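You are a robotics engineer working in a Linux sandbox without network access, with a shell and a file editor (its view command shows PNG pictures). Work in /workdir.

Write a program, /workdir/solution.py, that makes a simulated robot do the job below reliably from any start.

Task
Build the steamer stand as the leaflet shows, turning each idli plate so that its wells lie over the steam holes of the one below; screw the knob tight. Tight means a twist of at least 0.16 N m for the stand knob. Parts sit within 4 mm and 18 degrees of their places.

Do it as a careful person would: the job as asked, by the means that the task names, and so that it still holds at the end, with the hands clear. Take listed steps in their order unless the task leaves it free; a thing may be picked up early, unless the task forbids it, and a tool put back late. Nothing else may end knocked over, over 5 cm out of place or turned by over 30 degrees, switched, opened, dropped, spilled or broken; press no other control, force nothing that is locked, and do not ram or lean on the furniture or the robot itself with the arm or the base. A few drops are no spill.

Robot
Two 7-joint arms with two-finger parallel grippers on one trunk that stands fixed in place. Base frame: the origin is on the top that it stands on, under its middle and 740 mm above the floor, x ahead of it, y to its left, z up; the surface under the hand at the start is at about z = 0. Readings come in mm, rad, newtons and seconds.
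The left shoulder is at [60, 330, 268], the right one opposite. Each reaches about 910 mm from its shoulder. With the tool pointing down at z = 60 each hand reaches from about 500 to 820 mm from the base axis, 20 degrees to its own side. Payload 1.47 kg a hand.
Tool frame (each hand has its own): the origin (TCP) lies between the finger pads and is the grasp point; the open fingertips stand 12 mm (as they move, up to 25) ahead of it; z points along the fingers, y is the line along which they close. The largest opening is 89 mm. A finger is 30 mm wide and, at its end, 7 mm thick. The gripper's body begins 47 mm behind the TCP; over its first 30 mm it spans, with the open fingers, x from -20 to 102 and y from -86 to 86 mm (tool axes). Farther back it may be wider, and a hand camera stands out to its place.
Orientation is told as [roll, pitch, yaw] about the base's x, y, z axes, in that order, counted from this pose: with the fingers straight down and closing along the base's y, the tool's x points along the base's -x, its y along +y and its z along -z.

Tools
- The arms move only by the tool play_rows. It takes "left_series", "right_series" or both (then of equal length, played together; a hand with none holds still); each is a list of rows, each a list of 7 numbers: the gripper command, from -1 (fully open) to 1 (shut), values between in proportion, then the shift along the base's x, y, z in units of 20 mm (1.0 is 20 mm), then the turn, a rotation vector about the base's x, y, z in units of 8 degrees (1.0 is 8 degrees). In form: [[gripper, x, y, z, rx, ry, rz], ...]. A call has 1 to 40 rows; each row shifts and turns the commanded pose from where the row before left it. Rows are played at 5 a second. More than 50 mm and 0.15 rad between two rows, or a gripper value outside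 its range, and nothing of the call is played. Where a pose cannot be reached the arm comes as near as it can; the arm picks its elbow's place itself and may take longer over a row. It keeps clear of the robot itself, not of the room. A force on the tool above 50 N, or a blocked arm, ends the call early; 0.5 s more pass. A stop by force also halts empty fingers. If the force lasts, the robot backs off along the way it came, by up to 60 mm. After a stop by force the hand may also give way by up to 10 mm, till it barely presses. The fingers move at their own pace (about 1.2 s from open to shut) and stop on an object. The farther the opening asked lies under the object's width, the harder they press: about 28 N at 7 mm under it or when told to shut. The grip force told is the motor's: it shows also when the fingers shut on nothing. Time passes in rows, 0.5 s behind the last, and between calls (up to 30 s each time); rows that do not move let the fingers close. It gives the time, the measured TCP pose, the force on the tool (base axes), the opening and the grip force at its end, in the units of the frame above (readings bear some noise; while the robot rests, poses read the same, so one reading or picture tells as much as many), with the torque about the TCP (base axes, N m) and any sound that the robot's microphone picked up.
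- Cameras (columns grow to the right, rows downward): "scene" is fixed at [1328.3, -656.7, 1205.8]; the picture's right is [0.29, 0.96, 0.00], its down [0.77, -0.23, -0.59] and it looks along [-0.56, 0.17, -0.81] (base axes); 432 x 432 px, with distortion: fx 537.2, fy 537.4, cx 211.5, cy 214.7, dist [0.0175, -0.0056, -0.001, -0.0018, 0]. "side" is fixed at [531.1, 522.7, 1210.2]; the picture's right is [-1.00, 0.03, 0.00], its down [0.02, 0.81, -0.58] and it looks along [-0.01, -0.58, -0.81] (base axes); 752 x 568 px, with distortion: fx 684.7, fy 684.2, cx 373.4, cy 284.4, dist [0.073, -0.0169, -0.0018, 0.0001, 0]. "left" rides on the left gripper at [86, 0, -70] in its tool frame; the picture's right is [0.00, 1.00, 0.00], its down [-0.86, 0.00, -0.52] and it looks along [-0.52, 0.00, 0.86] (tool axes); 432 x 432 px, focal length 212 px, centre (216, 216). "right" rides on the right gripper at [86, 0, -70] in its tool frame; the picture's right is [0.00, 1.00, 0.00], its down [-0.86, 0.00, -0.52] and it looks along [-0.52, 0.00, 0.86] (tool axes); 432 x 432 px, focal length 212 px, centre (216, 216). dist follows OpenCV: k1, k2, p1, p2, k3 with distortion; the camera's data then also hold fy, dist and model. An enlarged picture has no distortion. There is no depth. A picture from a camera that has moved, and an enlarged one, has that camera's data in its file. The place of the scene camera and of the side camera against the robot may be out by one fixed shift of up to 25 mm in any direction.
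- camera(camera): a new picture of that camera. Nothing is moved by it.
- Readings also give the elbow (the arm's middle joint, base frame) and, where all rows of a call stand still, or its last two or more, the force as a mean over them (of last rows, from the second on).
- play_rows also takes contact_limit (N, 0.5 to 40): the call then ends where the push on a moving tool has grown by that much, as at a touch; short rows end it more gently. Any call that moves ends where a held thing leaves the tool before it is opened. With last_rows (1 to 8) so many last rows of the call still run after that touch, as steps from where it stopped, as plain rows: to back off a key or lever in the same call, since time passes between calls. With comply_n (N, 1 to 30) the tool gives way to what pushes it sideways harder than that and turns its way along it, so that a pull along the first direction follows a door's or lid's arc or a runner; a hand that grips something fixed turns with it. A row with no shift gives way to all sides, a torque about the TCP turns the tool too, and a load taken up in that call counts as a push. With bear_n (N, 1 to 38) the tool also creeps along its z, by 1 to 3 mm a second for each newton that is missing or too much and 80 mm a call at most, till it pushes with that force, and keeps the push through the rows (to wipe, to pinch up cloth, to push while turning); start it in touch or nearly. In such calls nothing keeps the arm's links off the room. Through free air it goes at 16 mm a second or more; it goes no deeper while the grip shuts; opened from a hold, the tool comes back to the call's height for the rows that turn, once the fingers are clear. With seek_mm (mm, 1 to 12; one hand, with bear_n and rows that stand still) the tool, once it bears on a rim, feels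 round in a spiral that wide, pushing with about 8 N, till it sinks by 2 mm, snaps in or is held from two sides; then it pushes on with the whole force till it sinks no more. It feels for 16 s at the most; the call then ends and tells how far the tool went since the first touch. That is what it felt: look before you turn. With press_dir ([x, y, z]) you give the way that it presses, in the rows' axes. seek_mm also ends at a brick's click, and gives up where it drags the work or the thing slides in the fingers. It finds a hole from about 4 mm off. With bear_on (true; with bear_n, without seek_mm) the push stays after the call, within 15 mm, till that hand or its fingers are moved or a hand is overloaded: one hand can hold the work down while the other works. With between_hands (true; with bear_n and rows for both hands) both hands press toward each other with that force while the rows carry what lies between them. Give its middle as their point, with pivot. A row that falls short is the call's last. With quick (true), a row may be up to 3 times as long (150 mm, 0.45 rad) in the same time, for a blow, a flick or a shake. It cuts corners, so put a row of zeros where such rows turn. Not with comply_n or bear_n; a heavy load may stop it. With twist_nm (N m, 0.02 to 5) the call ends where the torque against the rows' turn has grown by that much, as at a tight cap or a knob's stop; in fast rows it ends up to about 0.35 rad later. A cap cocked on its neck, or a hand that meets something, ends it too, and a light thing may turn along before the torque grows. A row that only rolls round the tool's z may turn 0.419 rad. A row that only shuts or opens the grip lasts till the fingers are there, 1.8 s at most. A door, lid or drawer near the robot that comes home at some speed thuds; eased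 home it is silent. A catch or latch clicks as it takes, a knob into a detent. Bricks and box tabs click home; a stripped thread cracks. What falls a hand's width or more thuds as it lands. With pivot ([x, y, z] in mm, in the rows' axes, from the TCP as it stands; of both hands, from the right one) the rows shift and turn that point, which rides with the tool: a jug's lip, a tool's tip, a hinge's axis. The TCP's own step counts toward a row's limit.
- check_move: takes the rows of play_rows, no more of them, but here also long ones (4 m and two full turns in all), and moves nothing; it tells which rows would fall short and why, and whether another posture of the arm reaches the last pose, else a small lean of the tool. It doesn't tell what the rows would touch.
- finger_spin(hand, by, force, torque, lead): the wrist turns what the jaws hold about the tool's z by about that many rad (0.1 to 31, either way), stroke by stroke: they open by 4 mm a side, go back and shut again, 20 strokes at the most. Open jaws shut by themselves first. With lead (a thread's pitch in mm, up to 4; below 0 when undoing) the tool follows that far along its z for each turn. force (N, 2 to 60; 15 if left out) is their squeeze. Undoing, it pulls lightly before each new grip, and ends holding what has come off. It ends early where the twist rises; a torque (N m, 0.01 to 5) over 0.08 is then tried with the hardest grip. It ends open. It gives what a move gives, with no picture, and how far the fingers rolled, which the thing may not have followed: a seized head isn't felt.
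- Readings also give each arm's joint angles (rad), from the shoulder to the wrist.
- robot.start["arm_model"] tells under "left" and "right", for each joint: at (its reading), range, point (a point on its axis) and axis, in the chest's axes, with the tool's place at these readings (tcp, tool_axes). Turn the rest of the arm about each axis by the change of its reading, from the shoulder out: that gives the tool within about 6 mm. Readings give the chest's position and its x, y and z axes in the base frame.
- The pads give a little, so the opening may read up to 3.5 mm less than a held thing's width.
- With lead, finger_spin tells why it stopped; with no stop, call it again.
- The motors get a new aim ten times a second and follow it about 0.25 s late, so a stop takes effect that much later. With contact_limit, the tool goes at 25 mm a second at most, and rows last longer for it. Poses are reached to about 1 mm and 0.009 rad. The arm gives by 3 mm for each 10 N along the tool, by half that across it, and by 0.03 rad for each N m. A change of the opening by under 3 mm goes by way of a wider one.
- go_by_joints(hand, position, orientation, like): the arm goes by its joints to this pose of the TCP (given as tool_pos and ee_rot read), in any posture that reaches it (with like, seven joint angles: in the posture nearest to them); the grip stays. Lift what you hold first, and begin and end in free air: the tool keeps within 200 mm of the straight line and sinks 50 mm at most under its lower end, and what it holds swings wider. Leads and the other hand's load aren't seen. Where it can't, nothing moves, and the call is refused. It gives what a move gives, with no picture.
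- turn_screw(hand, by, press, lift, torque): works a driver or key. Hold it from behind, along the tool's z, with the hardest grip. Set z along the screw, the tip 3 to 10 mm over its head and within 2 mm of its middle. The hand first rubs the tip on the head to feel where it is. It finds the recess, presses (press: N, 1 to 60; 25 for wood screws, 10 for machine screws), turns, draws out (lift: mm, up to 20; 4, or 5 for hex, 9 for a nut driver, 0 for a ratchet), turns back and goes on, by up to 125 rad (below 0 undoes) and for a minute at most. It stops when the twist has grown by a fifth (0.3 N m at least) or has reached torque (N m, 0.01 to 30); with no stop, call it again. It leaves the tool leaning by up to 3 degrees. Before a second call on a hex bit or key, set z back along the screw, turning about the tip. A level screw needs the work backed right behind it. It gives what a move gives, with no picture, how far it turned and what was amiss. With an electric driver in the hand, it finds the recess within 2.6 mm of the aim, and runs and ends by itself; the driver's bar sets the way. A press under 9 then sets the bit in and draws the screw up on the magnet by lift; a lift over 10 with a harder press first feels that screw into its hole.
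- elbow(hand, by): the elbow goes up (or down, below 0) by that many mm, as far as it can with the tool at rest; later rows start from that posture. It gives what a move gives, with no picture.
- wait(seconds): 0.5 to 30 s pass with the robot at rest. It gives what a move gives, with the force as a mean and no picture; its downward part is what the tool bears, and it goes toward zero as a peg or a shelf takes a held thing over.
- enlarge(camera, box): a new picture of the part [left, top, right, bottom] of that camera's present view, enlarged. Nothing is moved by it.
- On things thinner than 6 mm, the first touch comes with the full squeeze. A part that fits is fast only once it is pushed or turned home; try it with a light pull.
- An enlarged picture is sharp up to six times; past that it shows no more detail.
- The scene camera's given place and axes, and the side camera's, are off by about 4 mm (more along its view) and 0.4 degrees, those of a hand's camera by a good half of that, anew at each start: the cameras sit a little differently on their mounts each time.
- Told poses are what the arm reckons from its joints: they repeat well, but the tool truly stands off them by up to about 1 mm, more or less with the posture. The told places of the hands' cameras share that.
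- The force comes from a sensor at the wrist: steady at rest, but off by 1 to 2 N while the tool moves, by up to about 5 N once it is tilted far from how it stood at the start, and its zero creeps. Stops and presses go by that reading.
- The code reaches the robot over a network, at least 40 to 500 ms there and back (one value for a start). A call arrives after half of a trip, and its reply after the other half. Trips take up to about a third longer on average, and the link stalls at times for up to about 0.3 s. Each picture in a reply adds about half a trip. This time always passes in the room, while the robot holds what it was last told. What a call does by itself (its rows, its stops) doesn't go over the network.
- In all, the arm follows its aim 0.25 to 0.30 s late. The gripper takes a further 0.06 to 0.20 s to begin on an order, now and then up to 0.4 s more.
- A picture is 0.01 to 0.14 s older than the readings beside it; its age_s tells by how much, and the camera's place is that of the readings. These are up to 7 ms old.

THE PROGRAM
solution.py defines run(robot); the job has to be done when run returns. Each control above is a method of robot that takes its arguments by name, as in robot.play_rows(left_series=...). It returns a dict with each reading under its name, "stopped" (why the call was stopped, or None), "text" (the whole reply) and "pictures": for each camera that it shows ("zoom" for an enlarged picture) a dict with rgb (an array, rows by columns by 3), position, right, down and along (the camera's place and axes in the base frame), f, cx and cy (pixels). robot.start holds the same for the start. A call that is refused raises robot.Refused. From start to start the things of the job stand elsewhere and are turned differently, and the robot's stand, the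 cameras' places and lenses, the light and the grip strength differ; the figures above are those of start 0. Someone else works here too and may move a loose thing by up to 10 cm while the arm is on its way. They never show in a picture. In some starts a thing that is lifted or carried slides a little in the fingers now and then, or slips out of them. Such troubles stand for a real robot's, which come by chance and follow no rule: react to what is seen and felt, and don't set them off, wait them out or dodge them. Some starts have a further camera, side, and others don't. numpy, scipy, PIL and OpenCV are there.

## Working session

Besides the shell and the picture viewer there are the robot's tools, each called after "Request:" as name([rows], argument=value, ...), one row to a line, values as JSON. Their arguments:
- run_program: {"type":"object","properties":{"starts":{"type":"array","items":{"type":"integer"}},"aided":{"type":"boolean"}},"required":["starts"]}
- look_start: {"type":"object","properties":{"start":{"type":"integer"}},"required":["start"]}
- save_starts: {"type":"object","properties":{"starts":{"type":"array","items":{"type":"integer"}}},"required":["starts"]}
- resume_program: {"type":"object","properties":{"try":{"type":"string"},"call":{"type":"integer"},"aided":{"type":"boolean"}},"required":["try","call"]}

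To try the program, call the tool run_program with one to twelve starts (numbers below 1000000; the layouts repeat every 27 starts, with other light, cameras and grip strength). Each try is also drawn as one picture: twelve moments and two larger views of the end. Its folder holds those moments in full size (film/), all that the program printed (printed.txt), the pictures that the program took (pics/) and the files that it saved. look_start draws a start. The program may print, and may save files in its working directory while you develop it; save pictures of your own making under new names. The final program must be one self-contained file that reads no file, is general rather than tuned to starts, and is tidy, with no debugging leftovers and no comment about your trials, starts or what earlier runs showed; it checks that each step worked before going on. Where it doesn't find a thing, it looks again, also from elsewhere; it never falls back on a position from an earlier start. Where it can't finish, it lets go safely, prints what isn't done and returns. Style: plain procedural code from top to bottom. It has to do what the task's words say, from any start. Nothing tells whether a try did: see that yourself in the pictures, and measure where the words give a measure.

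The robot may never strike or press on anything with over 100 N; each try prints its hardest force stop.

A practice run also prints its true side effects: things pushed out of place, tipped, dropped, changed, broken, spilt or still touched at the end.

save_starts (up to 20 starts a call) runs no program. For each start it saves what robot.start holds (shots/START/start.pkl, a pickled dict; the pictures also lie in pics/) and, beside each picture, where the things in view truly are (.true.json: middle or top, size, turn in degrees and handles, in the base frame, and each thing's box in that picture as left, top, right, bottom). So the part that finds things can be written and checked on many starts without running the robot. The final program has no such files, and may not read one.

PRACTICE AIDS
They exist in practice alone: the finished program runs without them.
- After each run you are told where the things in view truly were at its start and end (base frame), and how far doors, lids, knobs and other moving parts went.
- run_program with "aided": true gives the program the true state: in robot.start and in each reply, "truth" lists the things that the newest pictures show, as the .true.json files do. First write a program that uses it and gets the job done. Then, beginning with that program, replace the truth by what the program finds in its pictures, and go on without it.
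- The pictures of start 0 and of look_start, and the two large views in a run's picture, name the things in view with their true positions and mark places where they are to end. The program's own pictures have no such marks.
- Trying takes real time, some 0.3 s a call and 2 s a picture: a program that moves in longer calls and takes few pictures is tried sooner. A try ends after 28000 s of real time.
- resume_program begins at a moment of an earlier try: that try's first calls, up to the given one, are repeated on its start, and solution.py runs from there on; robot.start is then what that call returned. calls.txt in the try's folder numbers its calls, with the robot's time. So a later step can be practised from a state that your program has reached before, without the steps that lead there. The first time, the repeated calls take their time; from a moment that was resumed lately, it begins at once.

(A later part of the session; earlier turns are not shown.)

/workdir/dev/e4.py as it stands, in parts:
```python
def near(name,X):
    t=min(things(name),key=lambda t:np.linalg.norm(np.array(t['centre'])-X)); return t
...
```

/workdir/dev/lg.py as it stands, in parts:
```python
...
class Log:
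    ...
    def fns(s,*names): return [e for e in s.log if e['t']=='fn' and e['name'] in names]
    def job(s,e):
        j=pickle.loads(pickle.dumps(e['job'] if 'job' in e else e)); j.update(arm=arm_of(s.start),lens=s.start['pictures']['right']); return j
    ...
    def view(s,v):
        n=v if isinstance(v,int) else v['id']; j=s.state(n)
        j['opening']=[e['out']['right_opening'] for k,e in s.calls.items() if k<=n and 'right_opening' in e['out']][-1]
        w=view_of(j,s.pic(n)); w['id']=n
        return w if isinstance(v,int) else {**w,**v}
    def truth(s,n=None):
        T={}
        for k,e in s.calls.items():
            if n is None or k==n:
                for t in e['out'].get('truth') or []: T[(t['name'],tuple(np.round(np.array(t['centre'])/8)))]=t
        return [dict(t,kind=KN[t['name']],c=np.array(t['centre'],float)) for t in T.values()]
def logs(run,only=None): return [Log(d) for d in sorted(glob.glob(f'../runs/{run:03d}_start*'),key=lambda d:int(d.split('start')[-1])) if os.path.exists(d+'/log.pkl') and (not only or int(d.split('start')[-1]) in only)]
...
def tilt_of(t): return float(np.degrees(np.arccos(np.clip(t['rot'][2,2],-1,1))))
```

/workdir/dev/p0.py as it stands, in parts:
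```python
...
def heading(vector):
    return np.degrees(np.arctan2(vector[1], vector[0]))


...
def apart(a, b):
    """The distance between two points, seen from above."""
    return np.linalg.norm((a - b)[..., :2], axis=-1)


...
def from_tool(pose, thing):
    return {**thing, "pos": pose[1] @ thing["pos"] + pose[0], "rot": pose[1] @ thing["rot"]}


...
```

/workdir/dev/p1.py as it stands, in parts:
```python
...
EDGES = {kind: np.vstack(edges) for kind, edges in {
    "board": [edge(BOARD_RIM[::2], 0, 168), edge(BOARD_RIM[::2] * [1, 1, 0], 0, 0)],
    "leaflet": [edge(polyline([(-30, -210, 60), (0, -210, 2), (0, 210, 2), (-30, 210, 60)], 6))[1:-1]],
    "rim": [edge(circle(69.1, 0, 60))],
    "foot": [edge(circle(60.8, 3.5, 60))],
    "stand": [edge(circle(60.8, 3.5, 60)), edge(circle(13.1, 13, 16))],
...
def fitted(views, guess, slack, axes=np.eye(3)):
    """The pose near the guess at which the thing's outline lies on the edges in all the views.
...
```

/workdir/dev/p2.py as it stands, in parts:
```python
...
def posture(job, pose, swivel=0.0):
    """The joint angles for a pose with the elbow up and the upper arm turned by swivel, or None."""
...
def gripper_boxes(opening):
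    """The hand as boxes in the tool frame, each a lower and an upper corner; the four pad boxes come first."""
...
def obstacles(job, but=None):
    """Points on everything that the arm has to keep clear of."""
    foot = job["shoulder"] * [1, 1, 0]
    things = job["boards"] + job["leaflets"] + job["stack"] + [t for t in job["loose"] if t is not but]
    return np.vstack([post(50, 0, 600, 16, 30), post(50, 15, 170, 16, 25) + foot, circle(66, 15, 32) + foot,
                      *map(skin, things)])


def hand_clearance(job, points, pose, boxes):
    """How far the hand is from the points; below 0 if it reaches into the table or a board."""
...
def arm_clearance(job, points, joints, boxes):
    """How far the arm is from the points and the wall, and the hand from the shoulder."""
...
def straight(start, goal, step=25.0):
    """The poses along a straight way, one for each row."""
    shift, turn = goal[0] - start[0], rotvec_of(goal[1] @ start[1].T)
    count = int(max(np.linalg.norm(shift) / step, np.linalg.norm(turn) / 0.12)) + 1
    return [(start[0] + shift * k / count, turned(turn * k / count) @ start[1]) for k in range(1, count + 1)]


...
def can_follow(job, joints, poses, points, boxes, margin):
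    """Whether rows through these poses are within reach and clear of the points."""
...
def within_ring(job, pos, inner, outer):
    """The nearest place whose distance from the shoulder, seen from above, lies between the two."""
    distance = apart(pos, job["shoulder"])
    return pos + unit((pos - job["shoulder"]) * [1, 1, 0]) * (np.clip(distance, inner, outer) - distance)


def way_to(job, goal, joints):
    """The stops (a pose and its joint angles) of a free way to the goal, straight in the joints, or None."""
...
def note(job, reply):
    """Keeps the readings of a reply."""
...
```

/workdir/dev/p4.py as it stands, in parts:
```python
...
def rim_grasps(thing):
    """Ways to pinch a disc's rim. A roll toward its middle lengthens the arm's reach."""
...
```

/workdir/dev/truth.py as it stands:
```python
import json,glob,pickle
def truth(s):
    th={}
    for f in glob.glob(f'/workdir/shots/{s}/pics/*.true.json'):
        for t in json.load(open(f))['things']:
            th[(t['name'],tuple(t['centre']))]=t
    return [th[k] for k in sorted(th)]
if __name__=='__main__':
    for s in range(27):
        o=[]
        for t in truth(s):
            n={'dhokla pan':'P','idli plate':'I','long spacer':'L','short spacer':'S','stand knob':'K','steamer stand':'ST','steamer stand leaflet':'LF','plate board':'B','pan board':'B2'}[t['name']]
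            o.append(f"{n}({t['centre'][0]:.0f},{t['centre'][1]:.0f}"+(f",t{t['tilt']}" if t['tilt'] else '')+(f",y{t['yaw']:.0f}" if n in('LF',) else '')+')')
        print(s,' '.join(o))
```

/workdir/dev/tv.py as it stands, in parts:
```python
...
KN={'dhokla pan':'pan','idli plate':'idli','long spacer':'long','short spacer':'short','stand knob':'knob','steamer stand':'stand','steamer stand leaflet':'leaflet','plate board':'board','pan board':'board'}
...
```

Request:
run_program(starts=[81,84,92], aided=true)

```text
start 81: the program ran to its end; ended at 393 s after 398 calls; force stops 0; side effects: none; picture: runs/011_start81/film.png
truly, at the start (base frame, mm): steamer stand middle [501.0, -395.0, 107.0], turned 130.0 degrees; dhokla pan middle [883.0, -596.0, 23.0], turned 131.0 degrees; short spacer middle [602.0, -163.0, 7.0], turned 45.0 degrees; dhokla pan middle [676.0, -725.0, 23.0], turned -152.0 degrees; long spacer middle [660.0, -213.0, 13.0], turned -104.0 degrees; idli plate middle [554.0, -567.0, 24.0], turned -134.0 degrees; long spacer middle [638.0, -334.0, 13.0], turned -113.0 degrees; idli plate middle [408.0, -203.0, 24.0], turned 44.0 degrees; long spacer middle [638.0, -247.0, 13.0], turned -55.0 degrees; idli plate middle [182.0, -162.0, 24.0], turned 35.0 degrees; long spacer middle [404.0, -480.0, 13.0], turned 58.0 degrees; idli plate middle [303.0, 31.0, 22.0], turned 27.0 degrees; short spacer middle [406.0, -335.0, 19.0], turned 121.0 degrees; stand knob middle [687.0, -270.0, 13.0], turned 162.0 degrees; plate board middle [341.0, -175.0, 6.0], turned 135.0 degrees; steamer stand leaflet middle [283.0, -619.0, 133.0], turned 123.0 degrees
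truly, at the end (base frame, mm): steamer stand middle [501.0, -395.0, 107.0], turned 130.0 degrees; dhokla pan middle [883.0, -596.0, 23.0], turned 131.0 degrees; short spacer middle [602.0, -163.0, 7.0], turned 45.0 degrees; dhokla pan middle [502.0, -395.0, 25.0], turned -152.0 degrees; long spacer middle [660.0, -213.0, 13.0], turned -104.0 degrees; idli plate middle [554.0, -567.0, 24.0], turned -134.0 degrees; long spacer middle [638.0, -334.0, 13.0], turned -113.0 degrees; idli plate middle [408.0, -203.0, 24.0], turned 44.0 degrees; long spacer middle [638.0, -247.0, 13.0], turned -55.0 degrees; idli plate middle [182.0, -162.0, 24.0], turned 35.0 degrees; long spacer middle [404.0, -480.0, 13.0], turned 58.0 degrees; idli plate middle [303.0, 31.0, 22.0], turned 27.0 degrees; short spacer middle [501.0, -395.0, 43.0], turned 158.0 degrees; stand knob middle [687.0, -270.0, 13.0], turned 162.0 degrees; pan board middle [718.0, -534.0, 6.0], turned 135.0 degrees
pan 1.2; short 0.4; FETCH pan 154
FETCH pan 236
FETCH pan 322
clock 374.2 calls 398 cpu 118

start 84: the program ran to its end; ended at 469 s after 328 calls; force stops 0; side effects: idli long1 is still touched; picture: runs/011_start84/film.png
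truly, at the start (base frame, mm): steamer stand middle [537.0, -359.0, 107.0], turned 139.0 degrees; dhokla pan middle [869.0, -524.0, 23.0], turned 109.0 degrees; short spacer middle [801.0, -342.0, 7.0], turned 169.0 degrees; dhokla pan middle [780.0, -700.0, 23.0], turned -50.0 degrees; long spacer middle [617.0, -286.0, 13.0], turned 48.0 degrees; idli plate middle [586.0, -548.0, 24.0], turned 147.0 degrees; long spacer middle [676.0, -415.0, 25.0], turned 54.0 degrees; idli plate middle [328.0, -276.0, 24.0], turned -177.0 degrees; long spacer middle [415.0, -435.0, 13.0], turned 79.0 degrees; idli plate middle [135.0, -178.0, 23.0], turned 115.0 degrees; long spacer middle [669.0, -215.0, 13.0], turned -179.0 degrees; idli plate middle [313.0, -7.0, 24.0], turned 55.0 degrees; short spacer middle [565.0, -111.0, 7.0], turned 158.0 degrees; stand knob middle [456.0, -176.0, 25.0], turned -58.0 degrees; steamer stand leaflet middle [305.0, -635.0, 133.0], turned 135.0 degrees; plate board middle [333.0, -156.0, 6.0], turned 133.0 degrees
truly, at the end (base frame, mm): steamer stand middle [539.0, -360.0, 107.0], turned 139.0 degrees; dhokla pan middle [540.0, -360.0, 61.0], turned 109.0 degrees; short spacer middle [801.0, -342.0, 7.0], turned 169.0 degrees; dhokla pan middle [539.0, -360.0, 25.0], turned -50.0 degrees; long spacer middle [540.0, -359.0, 85.0], turned 53.0 degrees; idli plate middle [540.0, -360.0, 98.0], turned 150.0 degrees; long spacer middle [539.0, -361.0, 265.0], turned 52.0 degrees; idli plate middle [328.0, -276.0, 24.0], turned -177.0 degrees; long spacer middle [443.0, -469.0, 8.0], turned -93.0 degrees; idli plate middle [135.0, -178.0, 23.0], turned 115.0 degrees; long spacer middle [669.0, -215.0, 13.0], turned -179.0 degrees;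 idli plate middle [313.0, -7.0, 24.0], turned 55.0 degrees; short spacer middle [539.0, -359.0, 43.0], turned 159.0 degrees; stand knob middle [456.0, -176.0, 25.0], turned -58.0 degrees; pan board middle [707.0, -545.0, 6.0], turned 137.0 degrees; steamer stand leaflet middle [305.0, -635.0, 133.0], turned 135.0 degrees
pan 0.0; short 0.9; pan 0.6; long 0.1; idli -2.3; FETCH long 227
PLACE long 315
PLACE long 328
clock 468.9 calls 328 cpu 60

start 92: the program ran to its end; ended at 656 s after 513 calls; force stops 0; side effects: idli long2 is still touched; picture: runs/011_start92/film.png
truly, at the start (base frame, mm): steamer stand middle [514.0, -307.0, 107.0], turned 132.0 degrees; dhokla pan middle [876.0, -436.0, 23.0], turned 18.0 degrees; short spacer middle [697.0, -359.0, 19.0], turned -41.0 degrees; dhokla pan middle [691.0, -678.0, 22.0], turned 147.0 degrees; long spacer middle [411.0, -395.0, 13.0], turned -109.0 degrees; idli plate middle [598.0, -463.0, 24.0], turned 145.0 degrees; long spacer middle [582.0, -66.0, 13.0], turned 118.0 degrees; idli plate middle [343.0, -209.0, 24.0], turned -175.0 degrees; long spacer middle [650.0, -346.0, 25.0], turned 79.0 degrees; idli plate middle [142.0, -104.0, 24.0], turned 169.0 degrees; long spacer middle [511.0, -13.0, 13.0], turned -129.0 degrees; idli plate middle [394.0, 26.0, 24.0], turned 134.0 degrees; short spacer middle [653.0, -260.0, 7.0], turned -166.0 degrees; stand knob middle [587.0, -143.0, 13.0], turned -107.0 degrees; steamer stand leaflet middle [301.0, -563.0, 133.0], turned 142.0 degrees; plate board middle [343.0, -88.0, 6.0], turned 135.0 degrees
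truly, at the end (base frame, mm): steamer stand middle [517.0, -309.0, 107.0], turned 134.0 degrees; dhokla pan middle [517.0, -309.0, 61.0], turned 24.0 degrees; short spacer middle [697.0, -359.0, 19.0], turned -41.0 degrees; dhokla pan middle [517.0, -310.0, 25.0], turned 149.0 degrees; long spacer middle [517.0, -309.0, 85.0], turned -98.0 degrees; idli plate middle [517.0, -309.0, 98.0], turned 138.0 degrees; long spacer middle [582.0, -66.0, 13.0], turned 118.0 degrees; idli plate middle [343.0, -209.0, 24.0], turned -175.0 degrees; long spacer middle [517.0, -310.0, 262.0], turned 112.0 degrees; idli plate middle [142.0, -104.0, 24.0], turned 169.0 degrees; long spacer middle [511.0, -13.0, 13.0], turned -129.0 degrees; idli plate middle [517.0, -309.0, 109.0], turned 136.0 degrees; short spacer middle [517.0, -309.0, 43.0], turned -179.0 degrees; stand knob middle [587.0, -143.0, 13.0], turned -107.0 degrees; pan board middle [718.0, -463.0, 6.0], turned 135.0 degrees; steamer stand leaflet middle [301.0, -563.0, 133.0], turned 142.0 degrees
pan 1.7; short -1.1; pan 1.5; long -0.1; PLACE idli 225
idli 2.1; FETCH long 258
PLACE long 501
PLACE long 513
clock 655.4 calls 513 cpu 113
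```

View /workdir/runs/011_start92/film.png

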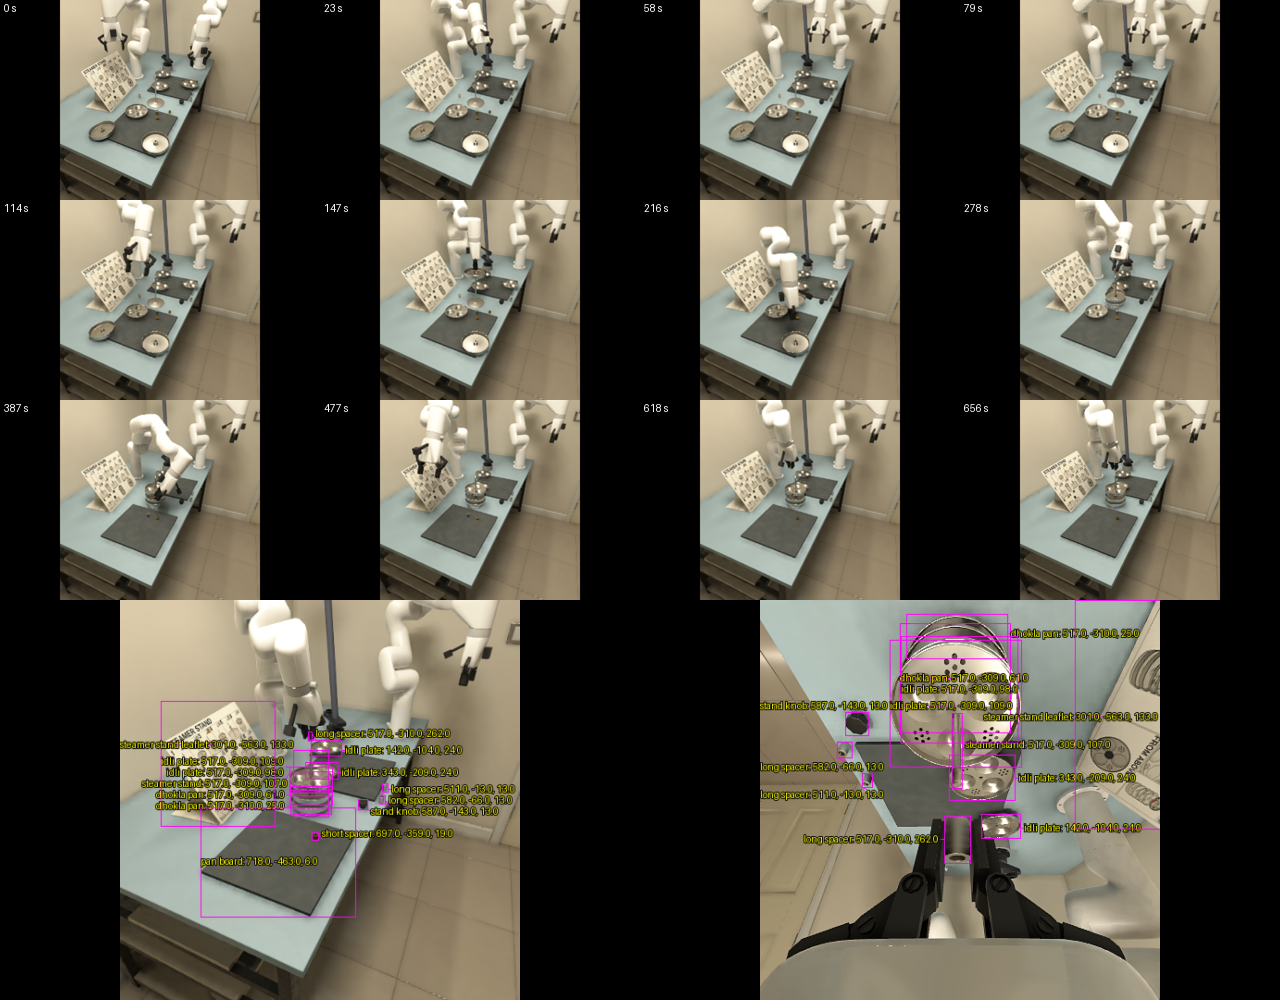

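```bash
cd /workdir/dev && cat > tr.py <<'EOF'
from lg import *
# tr.py run start from to : trace of calls
L=logs(int(sys.argv[1]),[int(sys.argv[2])])[0]; a,b=int(sys.argv[3]),int(sys.argv[4]); calls=len(sys.argv)<6
f1=lambda v:'('+','.join(f'{x:.1f}' for x in v)+')'
for e in L.log:
    if not a<=e['n']<=b: continue
    if e['t']=='fn':
        if e['name'] in('fitted','travel','find_parts') or (e['name'] in('disc_in','small_part_in') and not calls): continue
        o=e.get('out')
        if isinstance(o,dict) and 'score' in o: o=f"{o['kind']} {f1(o['pos'])} tilt {tilt_of(o):.0f} s{o['score']:.2f}"
        elif isinstance(o,dict) and 'cost' in o: o=f"{o['thing']['kind']} {f1(o['thing']['pos'])} cost {o['cost']:.0f} open {o['opening']:.0f} lean {np.degrees(np.arccos(min(1,-o['pose'][1][2,2]))):.0f}"
        elif isinstance(o,tuple): o=str(o[0])[:40]
        print(' ',e['n'],e['name'],str(o)[:100],f"cpu{e.get('cpu',0):.0f}" if e.get('cpu',0)>2 else '')
    elif calls:
        o=e['out']
        if 'right_tool_pos' not in o: print(e['n'],e['name']); continue
        kw={k:v for k,v in e['kw'].items() if k not in('right_series','left_series','position','like','orientation','hand')}
        h=[l for l in o['text'].split('\n') if 'heard' in l]
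        print(e['n'],f"{e['clock']:.0f}s",e['name'][:4],len(e['kw'].get('right_series',[])) or '',*[f'{k[:7]}={v}' for k,v in kw.items()],f1(o['right_tool_pos']),'F'+f1(o['right_force']),'o',o['right_opening'],str(o['stopped'] or '')[:60],*h)
EOF
python tr.py 11 92 40 275 f
```

```text
  115 fetch True 
  115 plan_grasp pan (693.6,-674.8,11.7) cost 129 open 22 lean 10 
  117 look_again True 
  118 plan_grasp pan (691.7,-675.7,11.1) cost 124 open 22 lean 10 
  118 take True 
  122 place True 
  122 measure_held True 
  123 plan_threading [0, [[[array([ 545.6 , -335.92,  276.01]), array([[ 0.31,  0.94,  0.12],
       [ 0.95, -0.3 , -0.04 
  124 sight_rod True 
  125 rod_in tip (513.9,-306.7,-0.0) tilt 0 s0.83 
  127 rod_in tip (513.8,-306.9,0.1) tilt 0 s0.84 
  127 measure_held True 
  128 thread True 
  132 slide_down True 
  137 fetch True 
  137 plan_grasp short (654.1,-259.1,-0.0) cost 133 open 31 lean 40 
  140 look_again True 
  141 plan_grasp short (653.3,-259.9,-0.0) cost 129 open 31 lean 40 
  141 take True 
  145 place True 
  145 measure_held True 
  146 plan_threading [345, [[[array([ 625.75, -259.63,  320.  ]), array([[-0.66,  0.5 ,  0.56],
       [ 0.39,  0.86, -0. 
  148 sight_rod True 
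  149 rod_in tip (514.4,-307.4,-0.2) tilt 0 s0.85 
  151 rod_in tip (513.9,-307.5,-0.2) tilt 0 s0.77 
  151 measure_held True 
  152 thread True 
  156 slide_down True 
  161 fetch True 
  161 plan_grasp pan (877.1,-435.0,11.2) cost 164 open 21 lean 12 
  163 look_again True 
  164 plan_grasp pan (875.6,-436.2,10.9) cost 162 open 21 lean 12 
  164 take True 
  168 place True 
  168 measure_held True 
  169 plan_threading [0, [[[array([ 549.86, -329.26,  278.31]), array([[ 0.11,  0.98,  0.14],
       [ 0.99, -0.11, -0.01 
  170 sight_rod True 
  171 rod_in tip (513.0,-306.4,0.4) tilt 0 s0.81 
  173 rod_in tip (512.1,-306.8,0.6) tilt 0 s0.83 
  173 measure_held True 
  174 thread True 
  178 slide_down True 
  183 fetch True 
  183 plan_grasp long (411.8,-394.2,-0.0) cost 106 open 31 lean 40 
  185 look_again True 
  186 plan_grasp long (410.5,-395.2,-0.0) cost 105 open 31 lean 40 
  186 take True 
  190 place True 
  190 measure_held True 
  191 plan_threading [345, [[[array([ 501.66, -360.06,  305.49]), array([[-0.54,  0.71,  0.45],
       [ 0.55,  0.7 , -0. 
  192 sight_rod True 
  193 rod_in tip (514.2,-307.9,-0.5) tilt 0 s0.84 
  195 rod_in tip (514.0,-308.2,-0.5) tilt 0 s0.78 
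  195 measure_held True 
  196 thread True 
  200 slide_down True 
  205 fetch True 
  205 plan_grasp idli (597.7,-460.5,29.4) cost 121 open 22 lean 0 
  207 look_again True 
  208 plan_grasp idli (595.8,-462.6,27.8) cost 120 open 22 lean 0 
  208 take True 
  212 place False 
  212 measure_held True 
  213 plan_threading [30, [[[array([ 545.3 , -507.59,  320.  ]), array([[-0.67,  0.74, -0.01],
       [ 0.74,  0.67,  0.  
  215 sight_rod True 
  216 rod_in tip (514.8,-307.9,-0.2) tilt 0 s0.66 
  218 rod_in tip (514.8,-308.3,-0.2) tilt 0 s0.82 
  218 measure_held True 
  219 thread True 
  223 slide_down False 
  225 fetch True 
  225 plan_grasp idli (393.5,25.2,30.9) cost 119 open 22 lean 0 
  227 look_again True 
  228 plan_grasp idli (392.2,26.8,26.9) cost 119 open 22 lean 0 
  228 take True 
  232 place True 
  232 measure_held True 
  233 plan_threading [15, [[[array([ 557.97, -295.35,  274.06]), array([[-0.67,  0.74,  0.02],
       [ 0.74,  0.67,  0.0 
  234 sight_rod True 
  235 rod_in tip (516.3,-309.1,-0.4) tilt 0 s0.67 
  237 rod_in tip (516.8,-309.3,-0.4) tilt 0 s0.81 
  237 measure_held True 
  238 thread True 
  242 slide_down True 
  247 fetch False 
  247 plan_grasp long (650.4,-344.8,12.0) cost 109 open 31 lean 33 
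  249 look_again True 
  250 plan_grasp long (649.5,-345.6,12.0) cost 107 open 31 lean 33 
  250 take False 
  257 look_again False 
  259 survey None cpu70
```

```bash
cd /workdir/dev && python tr.py 11 92 118 137 | grep -v "^  "; echo; python tr.py 11 92 172 183 | grep -v "^  "; echo; python tr.py 11 92 196 258 | grep -v "^  \|enlarge"; echo;  python tr.py 11 92 488 513
```

```text
118 enlarge
119 129s play 3 (622.2,-663.8,67.2) F(0.4,0.0,0.2) o 21.6 
120 131s play 8 contact=6 (624.8,-658.4,35.9) F(0.5,-0.1,0.1) o 21.6 
121 133s play 1 (624.8,-659.2,38.1) F(-1.7,0.3,3.5) o 6.0 
122 135s play 7 (620.1,-661.8,138.8) F(0.4,0.2,-1.6) o 4.8 
123 enlarge
124 138s go_b  (544.8,-335.5,275.7) F(0.5,-0.3,-1.0) o 4.8 
125 enlarge
126 141s play 5 (431.0,-372.6,276.2) F(0.7,-0.1,-1.1) o 4.8 
127 enlarge
128 enlarge
129 144s play 4 (449.8,-285.4,260.5) F(0.4,-0.3,-0.9) o 4.8 
130 enlarge
131 147s play 4 contact=4 (450.1,-285.7,245.4) F(0.3,0.0,-1.0) o 4.8 
132 149s play 9 contact=6 (449.4,-285.8,235.7) F(0.8,0.8,-0.7) o 4.8 
133 158s play 38 contact=8 (449.3,-286.0,44.9) F(0.8,0.3,-0.9) o 4.8 
134 160s play 9 contact=2.5 (449.8,-285.7,42.5) F(0.1,0.1,-0.1) o 4.8 stopped in row 7 (right hand): the force on the tool changed
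135 162s play 1 (449.8,-285.7,42.5) F(0.7,0.0,-0.1) o 16.0 
136 165s play 12 (449.1,-286.2,280.9) F(0.9,-0.1,-0.2) o 16.0 
137 enlarge

172 232s play 5 (445.6,-387.7,278.2) F(0.8,-0.1,-1.0) o 4.0 
173 enlarge
174 enlarge
175 235s play 4 (446.1,-300.6,263.5) F(0.9,-0.1,-1.0) o 4.0 
176 enlarge
177 238s play 4 contact=4 (445.0,-300.3,248.8) F(0.6,0.1,-0.9) o 4.4 
178 241s play 9 contact=6 (445.6,-300.7,238.5) F(-0.1,0.8,-1.2) o 4.0 
179 248s play 31 contact=8 (446.0,-300.2,86.5) F(0.5,-0.1,-1.2) o 4.4 
180 250s play 10 contact=2.5 (445.8,-300.8,82.5) F(0.6,0.1,-0.2) o 4.0 stopped in row 7 (right hand): the force on the tool changed
181 252s play 1 (445.9,-300.9,82.5) F(0.4,-0.3,-0.2) o 14.8 
182 255s play 11 (445.9,-300.9,284.2) F(0.6,-0.2,-0.3) o 14.8 
183 enlarge

197 278s play 2 (508.5,-300.9,263.3) F(1.2,0.1,0.3) o 16.8 
199 280s play 4 contact=4 (507.2,-300.5,248.8) F(1.4,0.0,0.3) o 16.8 
200 283s play 9 contact=6 (507.4,-300.2,238.9) F(-0.2,0.4,-0.4) o 16.8 
201 289s play 26 contact=8 (507.2,-300.1,111.4) F(1.0,-0.4,0.3) o 16.8 
202 292s play 11 contact=2.5 (507.6,-300.3,104.5) F(1.1,-0.2,1.1) o 16.8 stopped in row 10 (right hand): the force on the tool change
203 293s play 1 (507.5,-300.4,104.4) F(1.1,-0.3,0.8) o 28.8 
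204 296s play 9 (506.9,-300.5,284.0) F(1.1,-0.2,0.5) o 28.8 
206 298s play 1 (507.0,-300.5,283.6) F(0.8,-0.1,0.4) o 22.0 
207 300s go_b  (547.4,-505.6,161.9) F(0.4,0.0,-0.2) o 22.0 
209 302s play 4 (546.2,-507.7,85.3) F(0.2,0.1,-0.4) o 22.0 
210 305s play 8 contact=6 (546.9,-507.5,57.1) F(0.6,-0.3,-0.2) o 22.0 
211 307s play 1 (546.8,-507.6,57.3) F(0.0,-0.6,0.1) o 4.4 
212 309s play 7 (545.6,-507.7,161.7) F(0.5,-0.1,-1.2) o 4.4 
214 312s go_b  (545.5,-507.8,320.6) F(0.6,-0.5,-0.9) o 4.4 
215 313s go_b  (556.2,-295.4,277.3) F(0.4,0.0,-1.1) o 4.4 
217 316s play 5 (536.7,-414.8,276.6) F(0.6,-0.1,-1.5) o 4.4 
220 319s play 4 (466.9,-360.1,262.1) F(0.2,0.1,-1.4) o 4.4 
222 321s play 4 contact=4 (466.9,-358.8,247.9) F(0.7,0.1,-0.9) o 4.4 
223 324s play 9 contact=6 (466.2,-359.5,237.7) F(-0.3,-0.2,-0.3) o 4.4 
224 326s play 21 contact=8 (466.7,-359.9,207.8) F(0.3,0.0,-0.8) o 0.0 stopped in row 8 (right hand): the held thing left the tool;
225 329s play 8 (466.8,-359.8,283.2) F(0.4,0.4,-0.7) o 0.0 
226 331s play 1 (466.7,-359.8,282.8) F(0.2,-0.1,-0.4) o 22.0 
227 333s go_b  (343.5,-20.2,163.1) F(0.5,-0.3,-0.7) o 22.0 
229 336s play 4 (342.8,-19.1,85.6) F(0.4,-0.2,-0.3) o 22.0 
230 338s play 8 contact=6 (342.6,-18.4,54.0) F(0.5,-0.2,0.0) o 22.0 
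231 340s play 1 (342.7,-18.3,54.3) F(0.5,-0.2,-0.2) o 4.4 
232 343s play 8 (341.6,-18.7,158.8) F(0.8,0.0,-1.4) o 4.4 
234 346s go_b  (558.0,-295.4,274.1) F(0.6,-0.1,-1.0) o 4.4 
236 350s play 5 (533.2,-412.7,274.7) F(0.6,-0.1,-1.4) o 4.4 
239 353s play 4 (466.2,-355.1,260.4) F(0.3,0.0,-1.3) o 4.4 
241 355s play 4 contact=4 (467.3,-355.0,245.3) F(0.3,0.0,-1.0) o 4.4 
242 358s play 9 contact=6 (466.9,-355.1,236.3) F(-1.0,-0.7,1.3) o 4.4 
243 363s play 21 contact=8 (466.4,-355.2,133.9) F(-1.0,-1.1,1.8) o 4.4 
244 366s play 11 contact=2.5 (466.3,-355.4,128.9) F(-0.3,-0.2,1.6) o 4.8 stopped in row 8 (right hand): the force on the tool changed
245 368s play 1 (467.1,-355.0,127.7) F(0.8,0.1,0.2) o 16.0 
246 370s play 8 (466.5,-354.3,281.1) F(0.3,0.3,-0.5) o 16.0 
248 373s play 1 (466.6,-354.6,281.4) F(0.5,-0.2,-0.6) o 30.8 
249 376s go_b  (651.2,-341.0,151.9) F(0.8,-0.3,0.2) o 30.8 
251 378s play 4 (651.2,-340.3,75.8) F(0.9,-0.3,0.3) o 30.8 
252 381s play 8 contact=6 (651.2,-339.2,45.9) F(0.8,-0.6,0.4) o 30.8 
253 383s play 1 (651.3,-339.2,46.2) F(1.2,-0.7,0.5) o 0.0 
254 384s play 1 (651.3,-339.2,46.1) F(1.0,-0.7,0.3) o 30.8 
255 387s play 7 (650.7,-339.0,151.7) F(1.0,-0.5,0.0) o 30.8 
256 388s play 1 (650.8,-339.4,151.6) F(1.0,-0.7,0.0) o 30.8 
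257 389s go_b  (651.0,-339.3,150.5) F(1.1,-0.8,-0.1) o 30.8 

488 611s play 1 (666.1,-413.7,47.2) F(0.2,-0.4,-0.7) o 16.8 
489 613s play 7 (665.7,-414.1,151.3) F(0.0,0.0,-1.5) o 16.8 
  489 place False 
  489 measure_held True 
490 enlarge
  490 plan_threading [0, [[[array([ 529.26, -258.09,  308.98]), array([[ 0.65, -0.71, -0.27],
       [-0.65, -0.71,  0.26 
491 616s go_b  (528.5,-257.3,308.9) F(-0.4,-0.1,-1.2) o 16.8 
  491 sight_rod True 
492 enlarge
  492 rod_in tip (516.4,-308.8,-0.1) tilt 0 s0.81 
493 618s play 4 (487.8,-328.4,279.4) F(0.1,0.0,-1.1) o 16.8 
494 enlarge
  494 rod_in tip (516.1,-308.7,-0.1) tilt 0 s0.76 
  494 measure_held True 
495 enlarge
  495 thread True 
496 621s play 2 (525.8,-317.2,267.3) F(-0.1,0.1,-0.9) o 16.8 
497 enlarge
498 623s play 4 contact=4 (526.0,-318.2,252.0) F(0.2,0.3,-1.1) o 16.8 
499 626s play 9 contact=6 (525.6,-317.9,242.6) F(0.1,-0.2,-1.3) o 16.8 
  499 slide_down False 
500 631s play 20 contact=8 (526.3,-317.4,147.1) F(-0.2,-0.2,-0.1) o 16.8 stopped in row 20 (right hand): the force on the tool change
501 635s play 15 (525.4,-317.5,288.1) F(0.0,-0.2,-1.1) o 16.8 
  501 place False 
  501 measure_held True 
502 enlarge
  502 plan_threading [0, [[[array([ 529.04, -257.63,  309.15]), array([[ 0.65, -0.7 , -0.28],
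       [-0.65, -0.71,  0.26 
503 637s go_b  (528.7,-257.8,309.4) F(0.2,0.1,-1.3) o 16.8 
  503 sight_rod True 
504 enlarge
  504 rod_in tip (516.4,-308.7,0.0) tilt 0 s0.82 
505 639s play 4 (487.6,-328.5,279.5) F(-0.1,-0.2,-1.3) o 16.8 
506 enlarge
  506 rod_in tip (516.3,-308.8,0.0) tilt 0 s0.76 
  506 measure_held True 
507 enlarge
  507 thread True 
508 642s play 2 (526.3,-317.5,266.7) F(0.3,-0.1,-0.9) o 16.8 
509 enlarge
510 644s play 4 contact=4 (526.0,-317.5,252.5) F(0.3,0.0,-1.2) o 16.8 
511 647s play 9 contact=6 (526.1,-318.0,241.4) F(0.5,0.2,-1.2) o 16.8 
  511 slide_down False 
512 652s play 20 contact=8 (526.6,-317.6,146.8) F(-2.6,0.6,6.2) o 16.8 
513 655s play 14 (525.8,-318.0,284.0) F(0.2,-0.2,-1.3) o 16.8 
```

```bash
cd /workdir/dev && python tr.py 11 84 186 228 | grep -v "rod_in\|enlarge"; echo; python tr.py 11 84 310 315 | grep -v "rod_in\|enlarge"; echo;  python tr.py 11 81 150 156
```

```text
186 266s play 4 (568.9,-377.0,276.3) F(0.7,0.1,0.9) o 16.8 
  187 measure_held True 
  188 thread True 
189 269s play 2 (540.3,-348.7,264.2) F(0.3,-0.2,0.8) o 16.8 
191 271s play 4 contact=4 (539.8,-348.7,249.0) F(0.6,-0.1,0.7) o 16.8 
192 274s play 9 contact=6 (541.1,-348.5,239.5) F(0.8,0.0,0.8) o 16.8 
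  192 slide_down True 
193 280s play 26 contact=8 (540.9,-348.4,111.8) F(0.9,0.1,0.9) o 16.8 
194 282s play 11 contact=2.5 (540.9,-348.2,105.1) F(0.5,-0.5,1.7) o 16.8 stopped in row 9 (right hand): the force on the tool changed
195 284s play 1 (540.9,-348.2,105.1) F(0.6,-0.2,1.4) o 28.8 
196 287s play 9 (540.2,-347.8,283.8) F(0.4,-0.2,1.3) o 28.8 
  197 fetch True 
  197 plan_grasp idli (589.4,-547.0,28.4) cost 121 open 22 lean 0 
198 289s play 1 (540.5,-348.1,284.3) F(0.6,0.1,1.2) o 22.1 
199 290s go_b  (540.6,-347.5,320.3) F(0.9,-0.3,1.1) o 22.1 
200 292s go_b  (525.6,-526.1,161.2) F(-0.5,-0.2,-0.6) o 22.1 
  200 look_again True 
  201 disc_in idli (586.4,-546.3,26.9) tilt 0 s0.79 
  201 plan_grasp idli (586.4,-546.3,26.9) cost 120 open 22 lean 0 
  201 take True 
202 295s play 4 (522.0,-525.9,84.6) F(-0.3,0.3,-0.3) o 22.1 
203 297s play 8 contact=6 (522.8,-526.1,55.2) F(-0.4,0.0,-0.4) o 22.1 
204 299s play 1 (522.9,-526.1,55.4) F(-1.0,0.6,0.1) o 4.3 
205 301s play 7 (521.7,-525.7,160.1) F(-0.6,0.4,-1.2) o 4.3 
  205 place True 
  205 measure_held True 
  206 plan_threading [30, [[[array([ 573.02, -387.33,  274.86]), array([[ 0.25,  0.97,  0.01],
       [ 0.97, -0.25, -0.0 
207 304s go_b  (573.3,-387.3,274.9) F(-0.4,0.1,-0.9) o 4.3 
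  207 sight_rod True 
209 306s play 5 (460.1,-431.0,274.7) F(-0.6,0.1,-1.1) o 4.3 
  210 measure_held True 
  211 thread True 
212 309s play 4 (472.2,-342.2,260.0) F(-0.5,0.2,-0.9) o 4.3 
214 312s play 4 contact=4 (473.0,-341.4,245.2) F(-0.4,0.0,-0.8) o 4.3 
215 314s play 9 contact=6 (472.4,-341.1,235.9) F(-2.5,0.8,0.5) o 4.8 
  215 slide_down True 
216 319s play 21 contact=8 (473.0,-341.1,132.4) F(-0.3,0.3,-0.9) o 4.3 
217 323s play 10 contact=2.5 (471.9,-341.2,124.7) F(-0.8,0.5,0.1) o 4.3 stopped in row 10 (right hand): the force on the tool change
218 324s play 1 (471.9,-341.2,124.8) F(-0.4,0.0,0.0) o 14.8 
219 327s play 8 (472.0,-341.6,281.1) F(-0.5,0.3,-0.2) o 14.8 
  220 fetch False 
  220 plan_grasp long (416.3,-433.8,-0.0) cost 110 open 31 lean 22 
221 329s play 1 (472.2,-341.6,280.8) F(-0.6,0.2,0.1) o 30.8 
222 331s go_b  (410.0,-422.6,140.6) F(-0.9,-0.1,1.3) o 30.8 
  222 look_again True 
  223 small_part_in long (415.5,-434.1,0.1) tilt 0 s0.79 
  223 plan_grasp long (415.6,-434.2,0.0) cost 109 open 31 lean 22 
  223 take False 
224 334s play 4 (409.2,-422.5,65.7) F(-1.1,-0.3,1.5) o 30.8 
225 336s play 8 contact=6 (409.0,-422.9,34.6) F(-0.8,-0.4,1.3) o 30.8 
226 338s play 1 (409.1,-422.9,34.8) F(-0.8,-0.3,1.6) o 18.0 
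227 340s play 8 (409.6,-422.8,131.7) F(-0.6,-0.5,2.0) o 0.0 stopped in row 8 (right hand): the held thing left the tool;
228 343s play 1 (409.0,-422.8,130.9) F(-0.9,-0.3,1.4) o 88.8 
  228 survey None cpu22

311 431s play 4 contact=4 (545.1,-370.5,251.2) F(0.3,0.6,-1.8) o 16.3 
312 434s play 9 contact=6 (545.3,-370.2,241.4) F(-1.0,0.9,-2.4) o 16.3 
  312 slide_down False 
313 439s play 21 contact=8 (546.0,-370.2,139.0) F(0.1,0.6,-1.8) o 16.3 
314 442s play 12 contact=2.5 (546.0,-370.3,134.7) F(-0.1,0.9,-0.9) o 16.3 stopped in row 9 (right hand): the force on the tool changed
315 446s play 16 (545.4,-370.6,286.4) F(0.2,0.5,-2.0) o 16.3 
  315 place False 
  315 measure_held True 

150 180s play 33 contact=8 (497.6,-399.0,73.3) F(-0.1,0.4,-0.2) o 16.7 
151 182s play 10 contact=2.5 (497.5,-399.2,67.8) F(0.1,0.4,0.5) o 16.7 stopped in row 9 (right hand): the force on the tool changed
152 184s play 1 (497.4,-399.2,67.7) F(0.1,0.4,0.1) o 28.9 
153 187s play 11 (496.8,-399.4,283.5) F(0.1,0.2,-0.3) o 28.9 
154 enlarge
  154 fetch False cpu2
  154 plan_grasp None 
  154 plan_grasp None 
155 191s play 1 (497.2,-398.9,283.5) F(0.0,0.3,-0.2) o 88.7 
  155 survey None cpu27
156 194s go_b  (505.1,-263.9,351.8) F(0.2,0.3,-0.3) o 88.7 
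```

View /workdir/runs/011_start84/film.png

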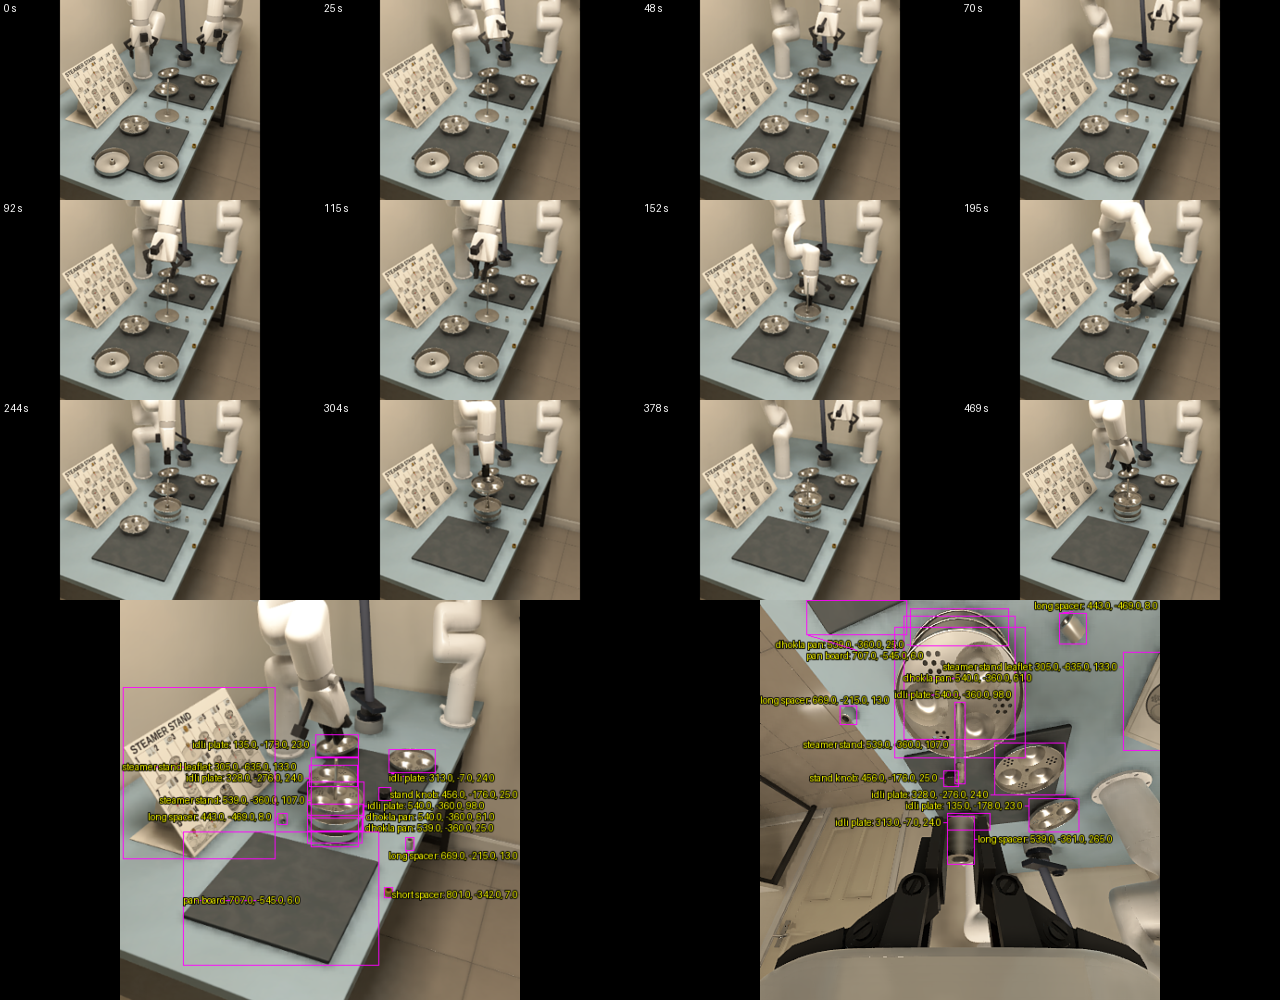

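```bash
cd /workdir/dev && cat > t11.py <<'EOF'
from lg import *
Ls=logs(11); E0=EDGES['idli'].copy()
items=[]
for L in Ls:
    for e in L.fns('look_again'):
        t=e['args'][1]
        if t['kind']!='idli': continue
        ds=[d for d in L.fns('disc_in') if apart(d['out']['pos'],t['pos'])<15 and d['n']<=e['end']]
        vs=[L.view(d['args'][0]) for d in ds]
        for sc in (1,1.005,1.01,1.015,1.02):
            EDGES['idli']=E0.copy(); EDGES['idli'][:,:2]*=sc
            f=fitted(vs,ds[-1]['out'],[4,4,4,5,5,5]); s=[fitted([v],f,[9,9,19,5,5,5]) for v in vs]
            print(L.name,sc,f['pos'],round(f['score'],2),[(round(x['pos'][2],1),round(x['score'],2)) for x in s])
EDGES['idli']=E0
for L in Ls:
    for e in L.fns('slide_down'):
        j=L.job(e); o=L.calls[e['end']]['out']; note(j,o); p=from_tool(j['pose'],j['held']); print(L.name,p['kind'],p['pos'],round(tilt_of(p),1),bool(o['stopped']))
L=Ls[0]; e=[e for e in L.fns('plan_grasp') if e['n']==154][0]; j=L.job(e); print([(t['kind'],t['pos'].round()) for t in j['loose']]); print([(b['pos'],heading(b['rot'][:,0])) for b in j['boards']]); print(j['arm']['limits'])
EOF
python t11.py
```

```text
84 1 [ 587.26 -547.67   23.87] 0.6 [(np.float64(28.8), np.float64(0.79)), (np.float64(27.0), np.float64(0.79))]
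84 1.005 [ 587.33 -547.63   23.53] 0.65 [(np.float64(26.7), np.float64(0.79)), (np.float64(26.0), np.float64(0.79))]
84 1.01 [ 587.37 -547.74   23.24] 0.67 [(np.float64(24.7), np.float64(0.79)), (np.float64(25.0), np.float64(0.8))]
84 1.015 [ 587.31 -547.84   23.13] 0.7 [(np.float64(22.7), np.float64(0.79)), (np.float64(24.0), np.float64(0.8))]
84 1.02 [ 587.15 -547.93   23.2 ] 0.67 [(np.float64(20.7), np.float64(0.79)), (np.float64(23.0), np.float64(0.8))]
92 1 [ 598.11 -462.78   24.07] 0.6 [(np.float64(30.1), np.float64(0.8)), (np.float64(27.7), np.float64(0.8))]
92 1.005 [ 598.24 -462.66   23.87] 0.67 [(np.float64(28.1), np.float64(0.8)), (np.float64(26.6), np.float64(0.8))]
92 1.01 [ 598.23 -462.88   23.33] 0.72 [(np.float64(26.1), np.float64(0.81)), (np.float64(25.6), np.float64(0.8))]
92 1.015 [ 598.34 -462.92   23.01] 0.76 [(np.float64(24.1), np.float64(0.81)), (np.float64(24.5), np.float64(0.81))]
92 1.02 [ 598.43 -463.01   22.73] 0.78 [(np.float64(21.9), np.float64(0.8)), (np.float64(23.5), np.float64(0.81))]
92 1 [393.31  26.72  25.4 ] 0.57 [(np.float64(31.6), np.float64(0.78)), (np.float64(27.0), np.float64(0.8))]
92 1.005 [393.4   26.8   25.08] 0.6 [(np.float64(29.6), np.float64(0.78)), (np.float64(25.9), np.float64(0.81))]
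92 1.01 [393.56  26.77  24.84] 0.61 [(np.float64(27.6), np.float64(0.78)), (np.float64(24.9), np.float64(0.81))]
92 1.015 [393.91  27.26  25.04] 0.6 [(np.float64(25.6), np.float64(0.78)), (np.float64(23.9), np.float64(0.81))]
92 1.02 [393.99  27.57  24.25] 0.58 [(np.float64(23.5), np.float64(0.78)), (np.float64(22.8), np.float64(0.81))]
81 pan [ 501.01 -395.35   13.5 ] 0.3 True
81 short [ 501.53 -395.25   35.86] 0.3 True
84 pan [ 537.59 -358.67   12.79] 0.3 True
84 short [ 536.88 -359.06   35.89] 0.3 True
84 pan [ 537.35 -357.46   50.5 ] 0.1 True
84 long [ 538.67 -358.04   72.71] 0.2 True
84 idli [ 537.1  -358.09   95.54] 0.3 True
84 long [ 538.79 -357.84  100.1 ] 0.4 True
84 long [ 538.97 -358.32   99.92] 0.3 True
92 pan [ 514.13 -307.04   14.42] 0.3 True
92 short [ 513.15 -306.63   36.12] 0.3 True
92 pan [ 513.03 -307.37   50.42] 0.1 True
92 long [ 514.27 -307.76   72.82] 0.4 True
92 idli [ 515.52 -308.91  176.84] 0.1 True
92 idli [ 516.57 -309.9   101.05] 0.5 True
92 long [ 517.04 -308.61  111.92] 0.2 True
92 long [ 517.25 -308.61  111.59] 0.1 False
[('knob', array([ 686., -269.,   -0.])), ('short', array([ 601., -162.,   -0.])), ('long', array([ 403., -479.,   -0.])), ('long', array([ 636., -247.,   -0.])), ('long', array([ 658., -212.,   -0.])), ('long', array([ 636., -333.,   -0.])), ('idli', array([ 407., -203.,   24.])), ('idli', array([ 182., -161.,   27.])), ('idli', array([302.,  31.,  27.])), ('pan', array([ 882., -595.,   11.])), ('idli', array([ 554., -566.,   26.]))]
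[(array([ 338.17, -174.62,   -0.  ]), np.float64(44.625444423901975)), (array([ 723.87, -526.46,   -0.  ]), np.float64(44.99327885613036))]
[[-2.95  2.95]
 [-1.92  1.96]
 [-2.95  2.95]
 [ 0.75  3.06]
 [-2.95  2.95]
 [-1.56  3.01]
 [-2.95  2.95]]
```

```bash
cd /workdir/dev && cat > t12.py <<'EOF'
from lg import *
L=logs(11,[81])[0]; e=[e for e in L.fns('plan_grasp') if e['n']==154][0]; job=L.job(e)
th=[t for t in job['loose'] if t['kind']=='pan'][0]; pts=obstacles(job,but=th); print(tilt_of(th), job['pose'][0],job['joints'])
job['arm']['limits'][3,0]=0.2
for g in rim_grasps(th):
    pos,rot=g['pose']; b=gripper_boxes(g['opening']); near=pos+30*g['away'],rot; hover=within_ring(job,near[0]+75*Z,310,900),rot
    q=posture(job,hover); q2=posture(job,g['pose'])
    if q2 is None: continue
    print(g['cost']/1.5,pos.round(),round(hand_clearance(job,pts,g['pose'],b)),q2,round(arm_clearance(job,pts,q2,b)),q is not None and (can_follow(job,q,straight(hover,near)+straight(near,g['pose']),pts,b,2.5),way_to(job,hover,q) is not None))
print(L.start['arm_model']['right']['range'])
from truth import truth
print(sorted((round(apart(np.array(t['centre']),np.array([60,-330,0]))),s) for s in range(27) for t in truth(s) if t['name']=='dhokla pan')[-12:])
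print(sorted((round(apart(np.array(t['centre']),np.array([60,-330,0]))),s,t['name'][:5]) for s in range(27) for t in truth(s) if KN[t['name']] in('long','short','knob'))[-12:])
EOF
python t12.py
```

```text
0.580186993758981 [ 497.58 -399.51  283.32] [-0.38 -0.31 -0.04  2.36  0.8   0.98  1.51]
19.0 [ 820. -558.   43.] 46 [-0.27  1.3   0.    0.61 -0.1   0.92 -1.27] 55 (True, True)
19.0 [ 813. -572.   43.] 40 [-0.31  1.25  0.    0.7  -0.    0.86 -1.57] 53 (True, True)
19.0 [ 810. -587.   43.] 32 [-0.35  1.3   0.    0.61  0.1   0.92 -1.86] 48 (True, True)
25.0 [ 827. -545.   43.] -1 [-0.23  1.22  0.    0.79 -0.29  0.78 -0.9 ] 61 (False, True)
25.0 [ 818. -558.   43.] -1 [-0.27  1.14  0.    0.96 -0.18  0.64 -1.2 ] 60 (False, True)
25.0 [ 811. -572.   43.] -1 [-0.31  1.11  0.    1.01 -0.    0.59 -1.57] 58 (False, True)
25.0 [ 808. -587.   43.] -1 [-0.35  1.14  0.    0.96  0.17  0.63 -1.93] 54 (False, True)
25.0 [ 808. -603.   43.] -1 [-0.39  1.22  0.    0.79  0.29  0.77 -2.24] 47 (False, True)
31.0 [ 838. -533.   42.] -1 [-0.18  1.3   0.    0.67 -0.5   0.84 -0.53] 50 (False, True)
31.0 [ 826. -544.   42.] -1 [-0.23  1.13  0.    1.   -0.46  0.59 -0.74] 64 (False, True)
31.0 [ 816. -557.   42.] -1 [-0.28  1.07  0.    1.14 -0.3   0.43 -1.08] 63 (False, True)
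31.0 [ 810. -571.   42.] -1 [-0.31  1.05  0.    1.19 -0.    0.37 -1.57] 61 (False, True)
31.0 [ 806. -587.   42.] -1 [-0.34  1.07  0.    1.14  0.3   0.43 -2.05] 58 (False, True)
31.0 [ 806. -603.   42.] -1 [-0.39  1.13  0.    1.    0.46  0.58 -2.4 ] 51 (False, True)
31.0 [ 810. -619.   42.] -1 [-0.45  1.29  0.    0.68  0.5   0.83 -2.61] 39 (False, True)
[[-3.05433, 3.05433], [-2.02458, 2.05949], [-3.05433, 3.05433], [-0.05236, 3.15905], [-3.05433, 3.05433], [-1.65806, 3.10669], [-3.05433, 3.05433]]
[(844, 7), (847, 6), (850, 9), (850, 25), (853, 13), (857, 20), (858, 18), (859, 22), (860, 26), (862, 14), (865, 0), (874, 21)]
[(707, 19, 'short'), (710, 6, 'short'), (716, 7, 'short'), (716, 16, 'short'), (718, 23, 'long '), (727, 12, 'short'), (728, 23, 'short'), (736, 25, 'long '), (741, 3, 'short'), (747, 20, 'long '), (753, 25, 'short'), (768, 6, 'long ')]
```

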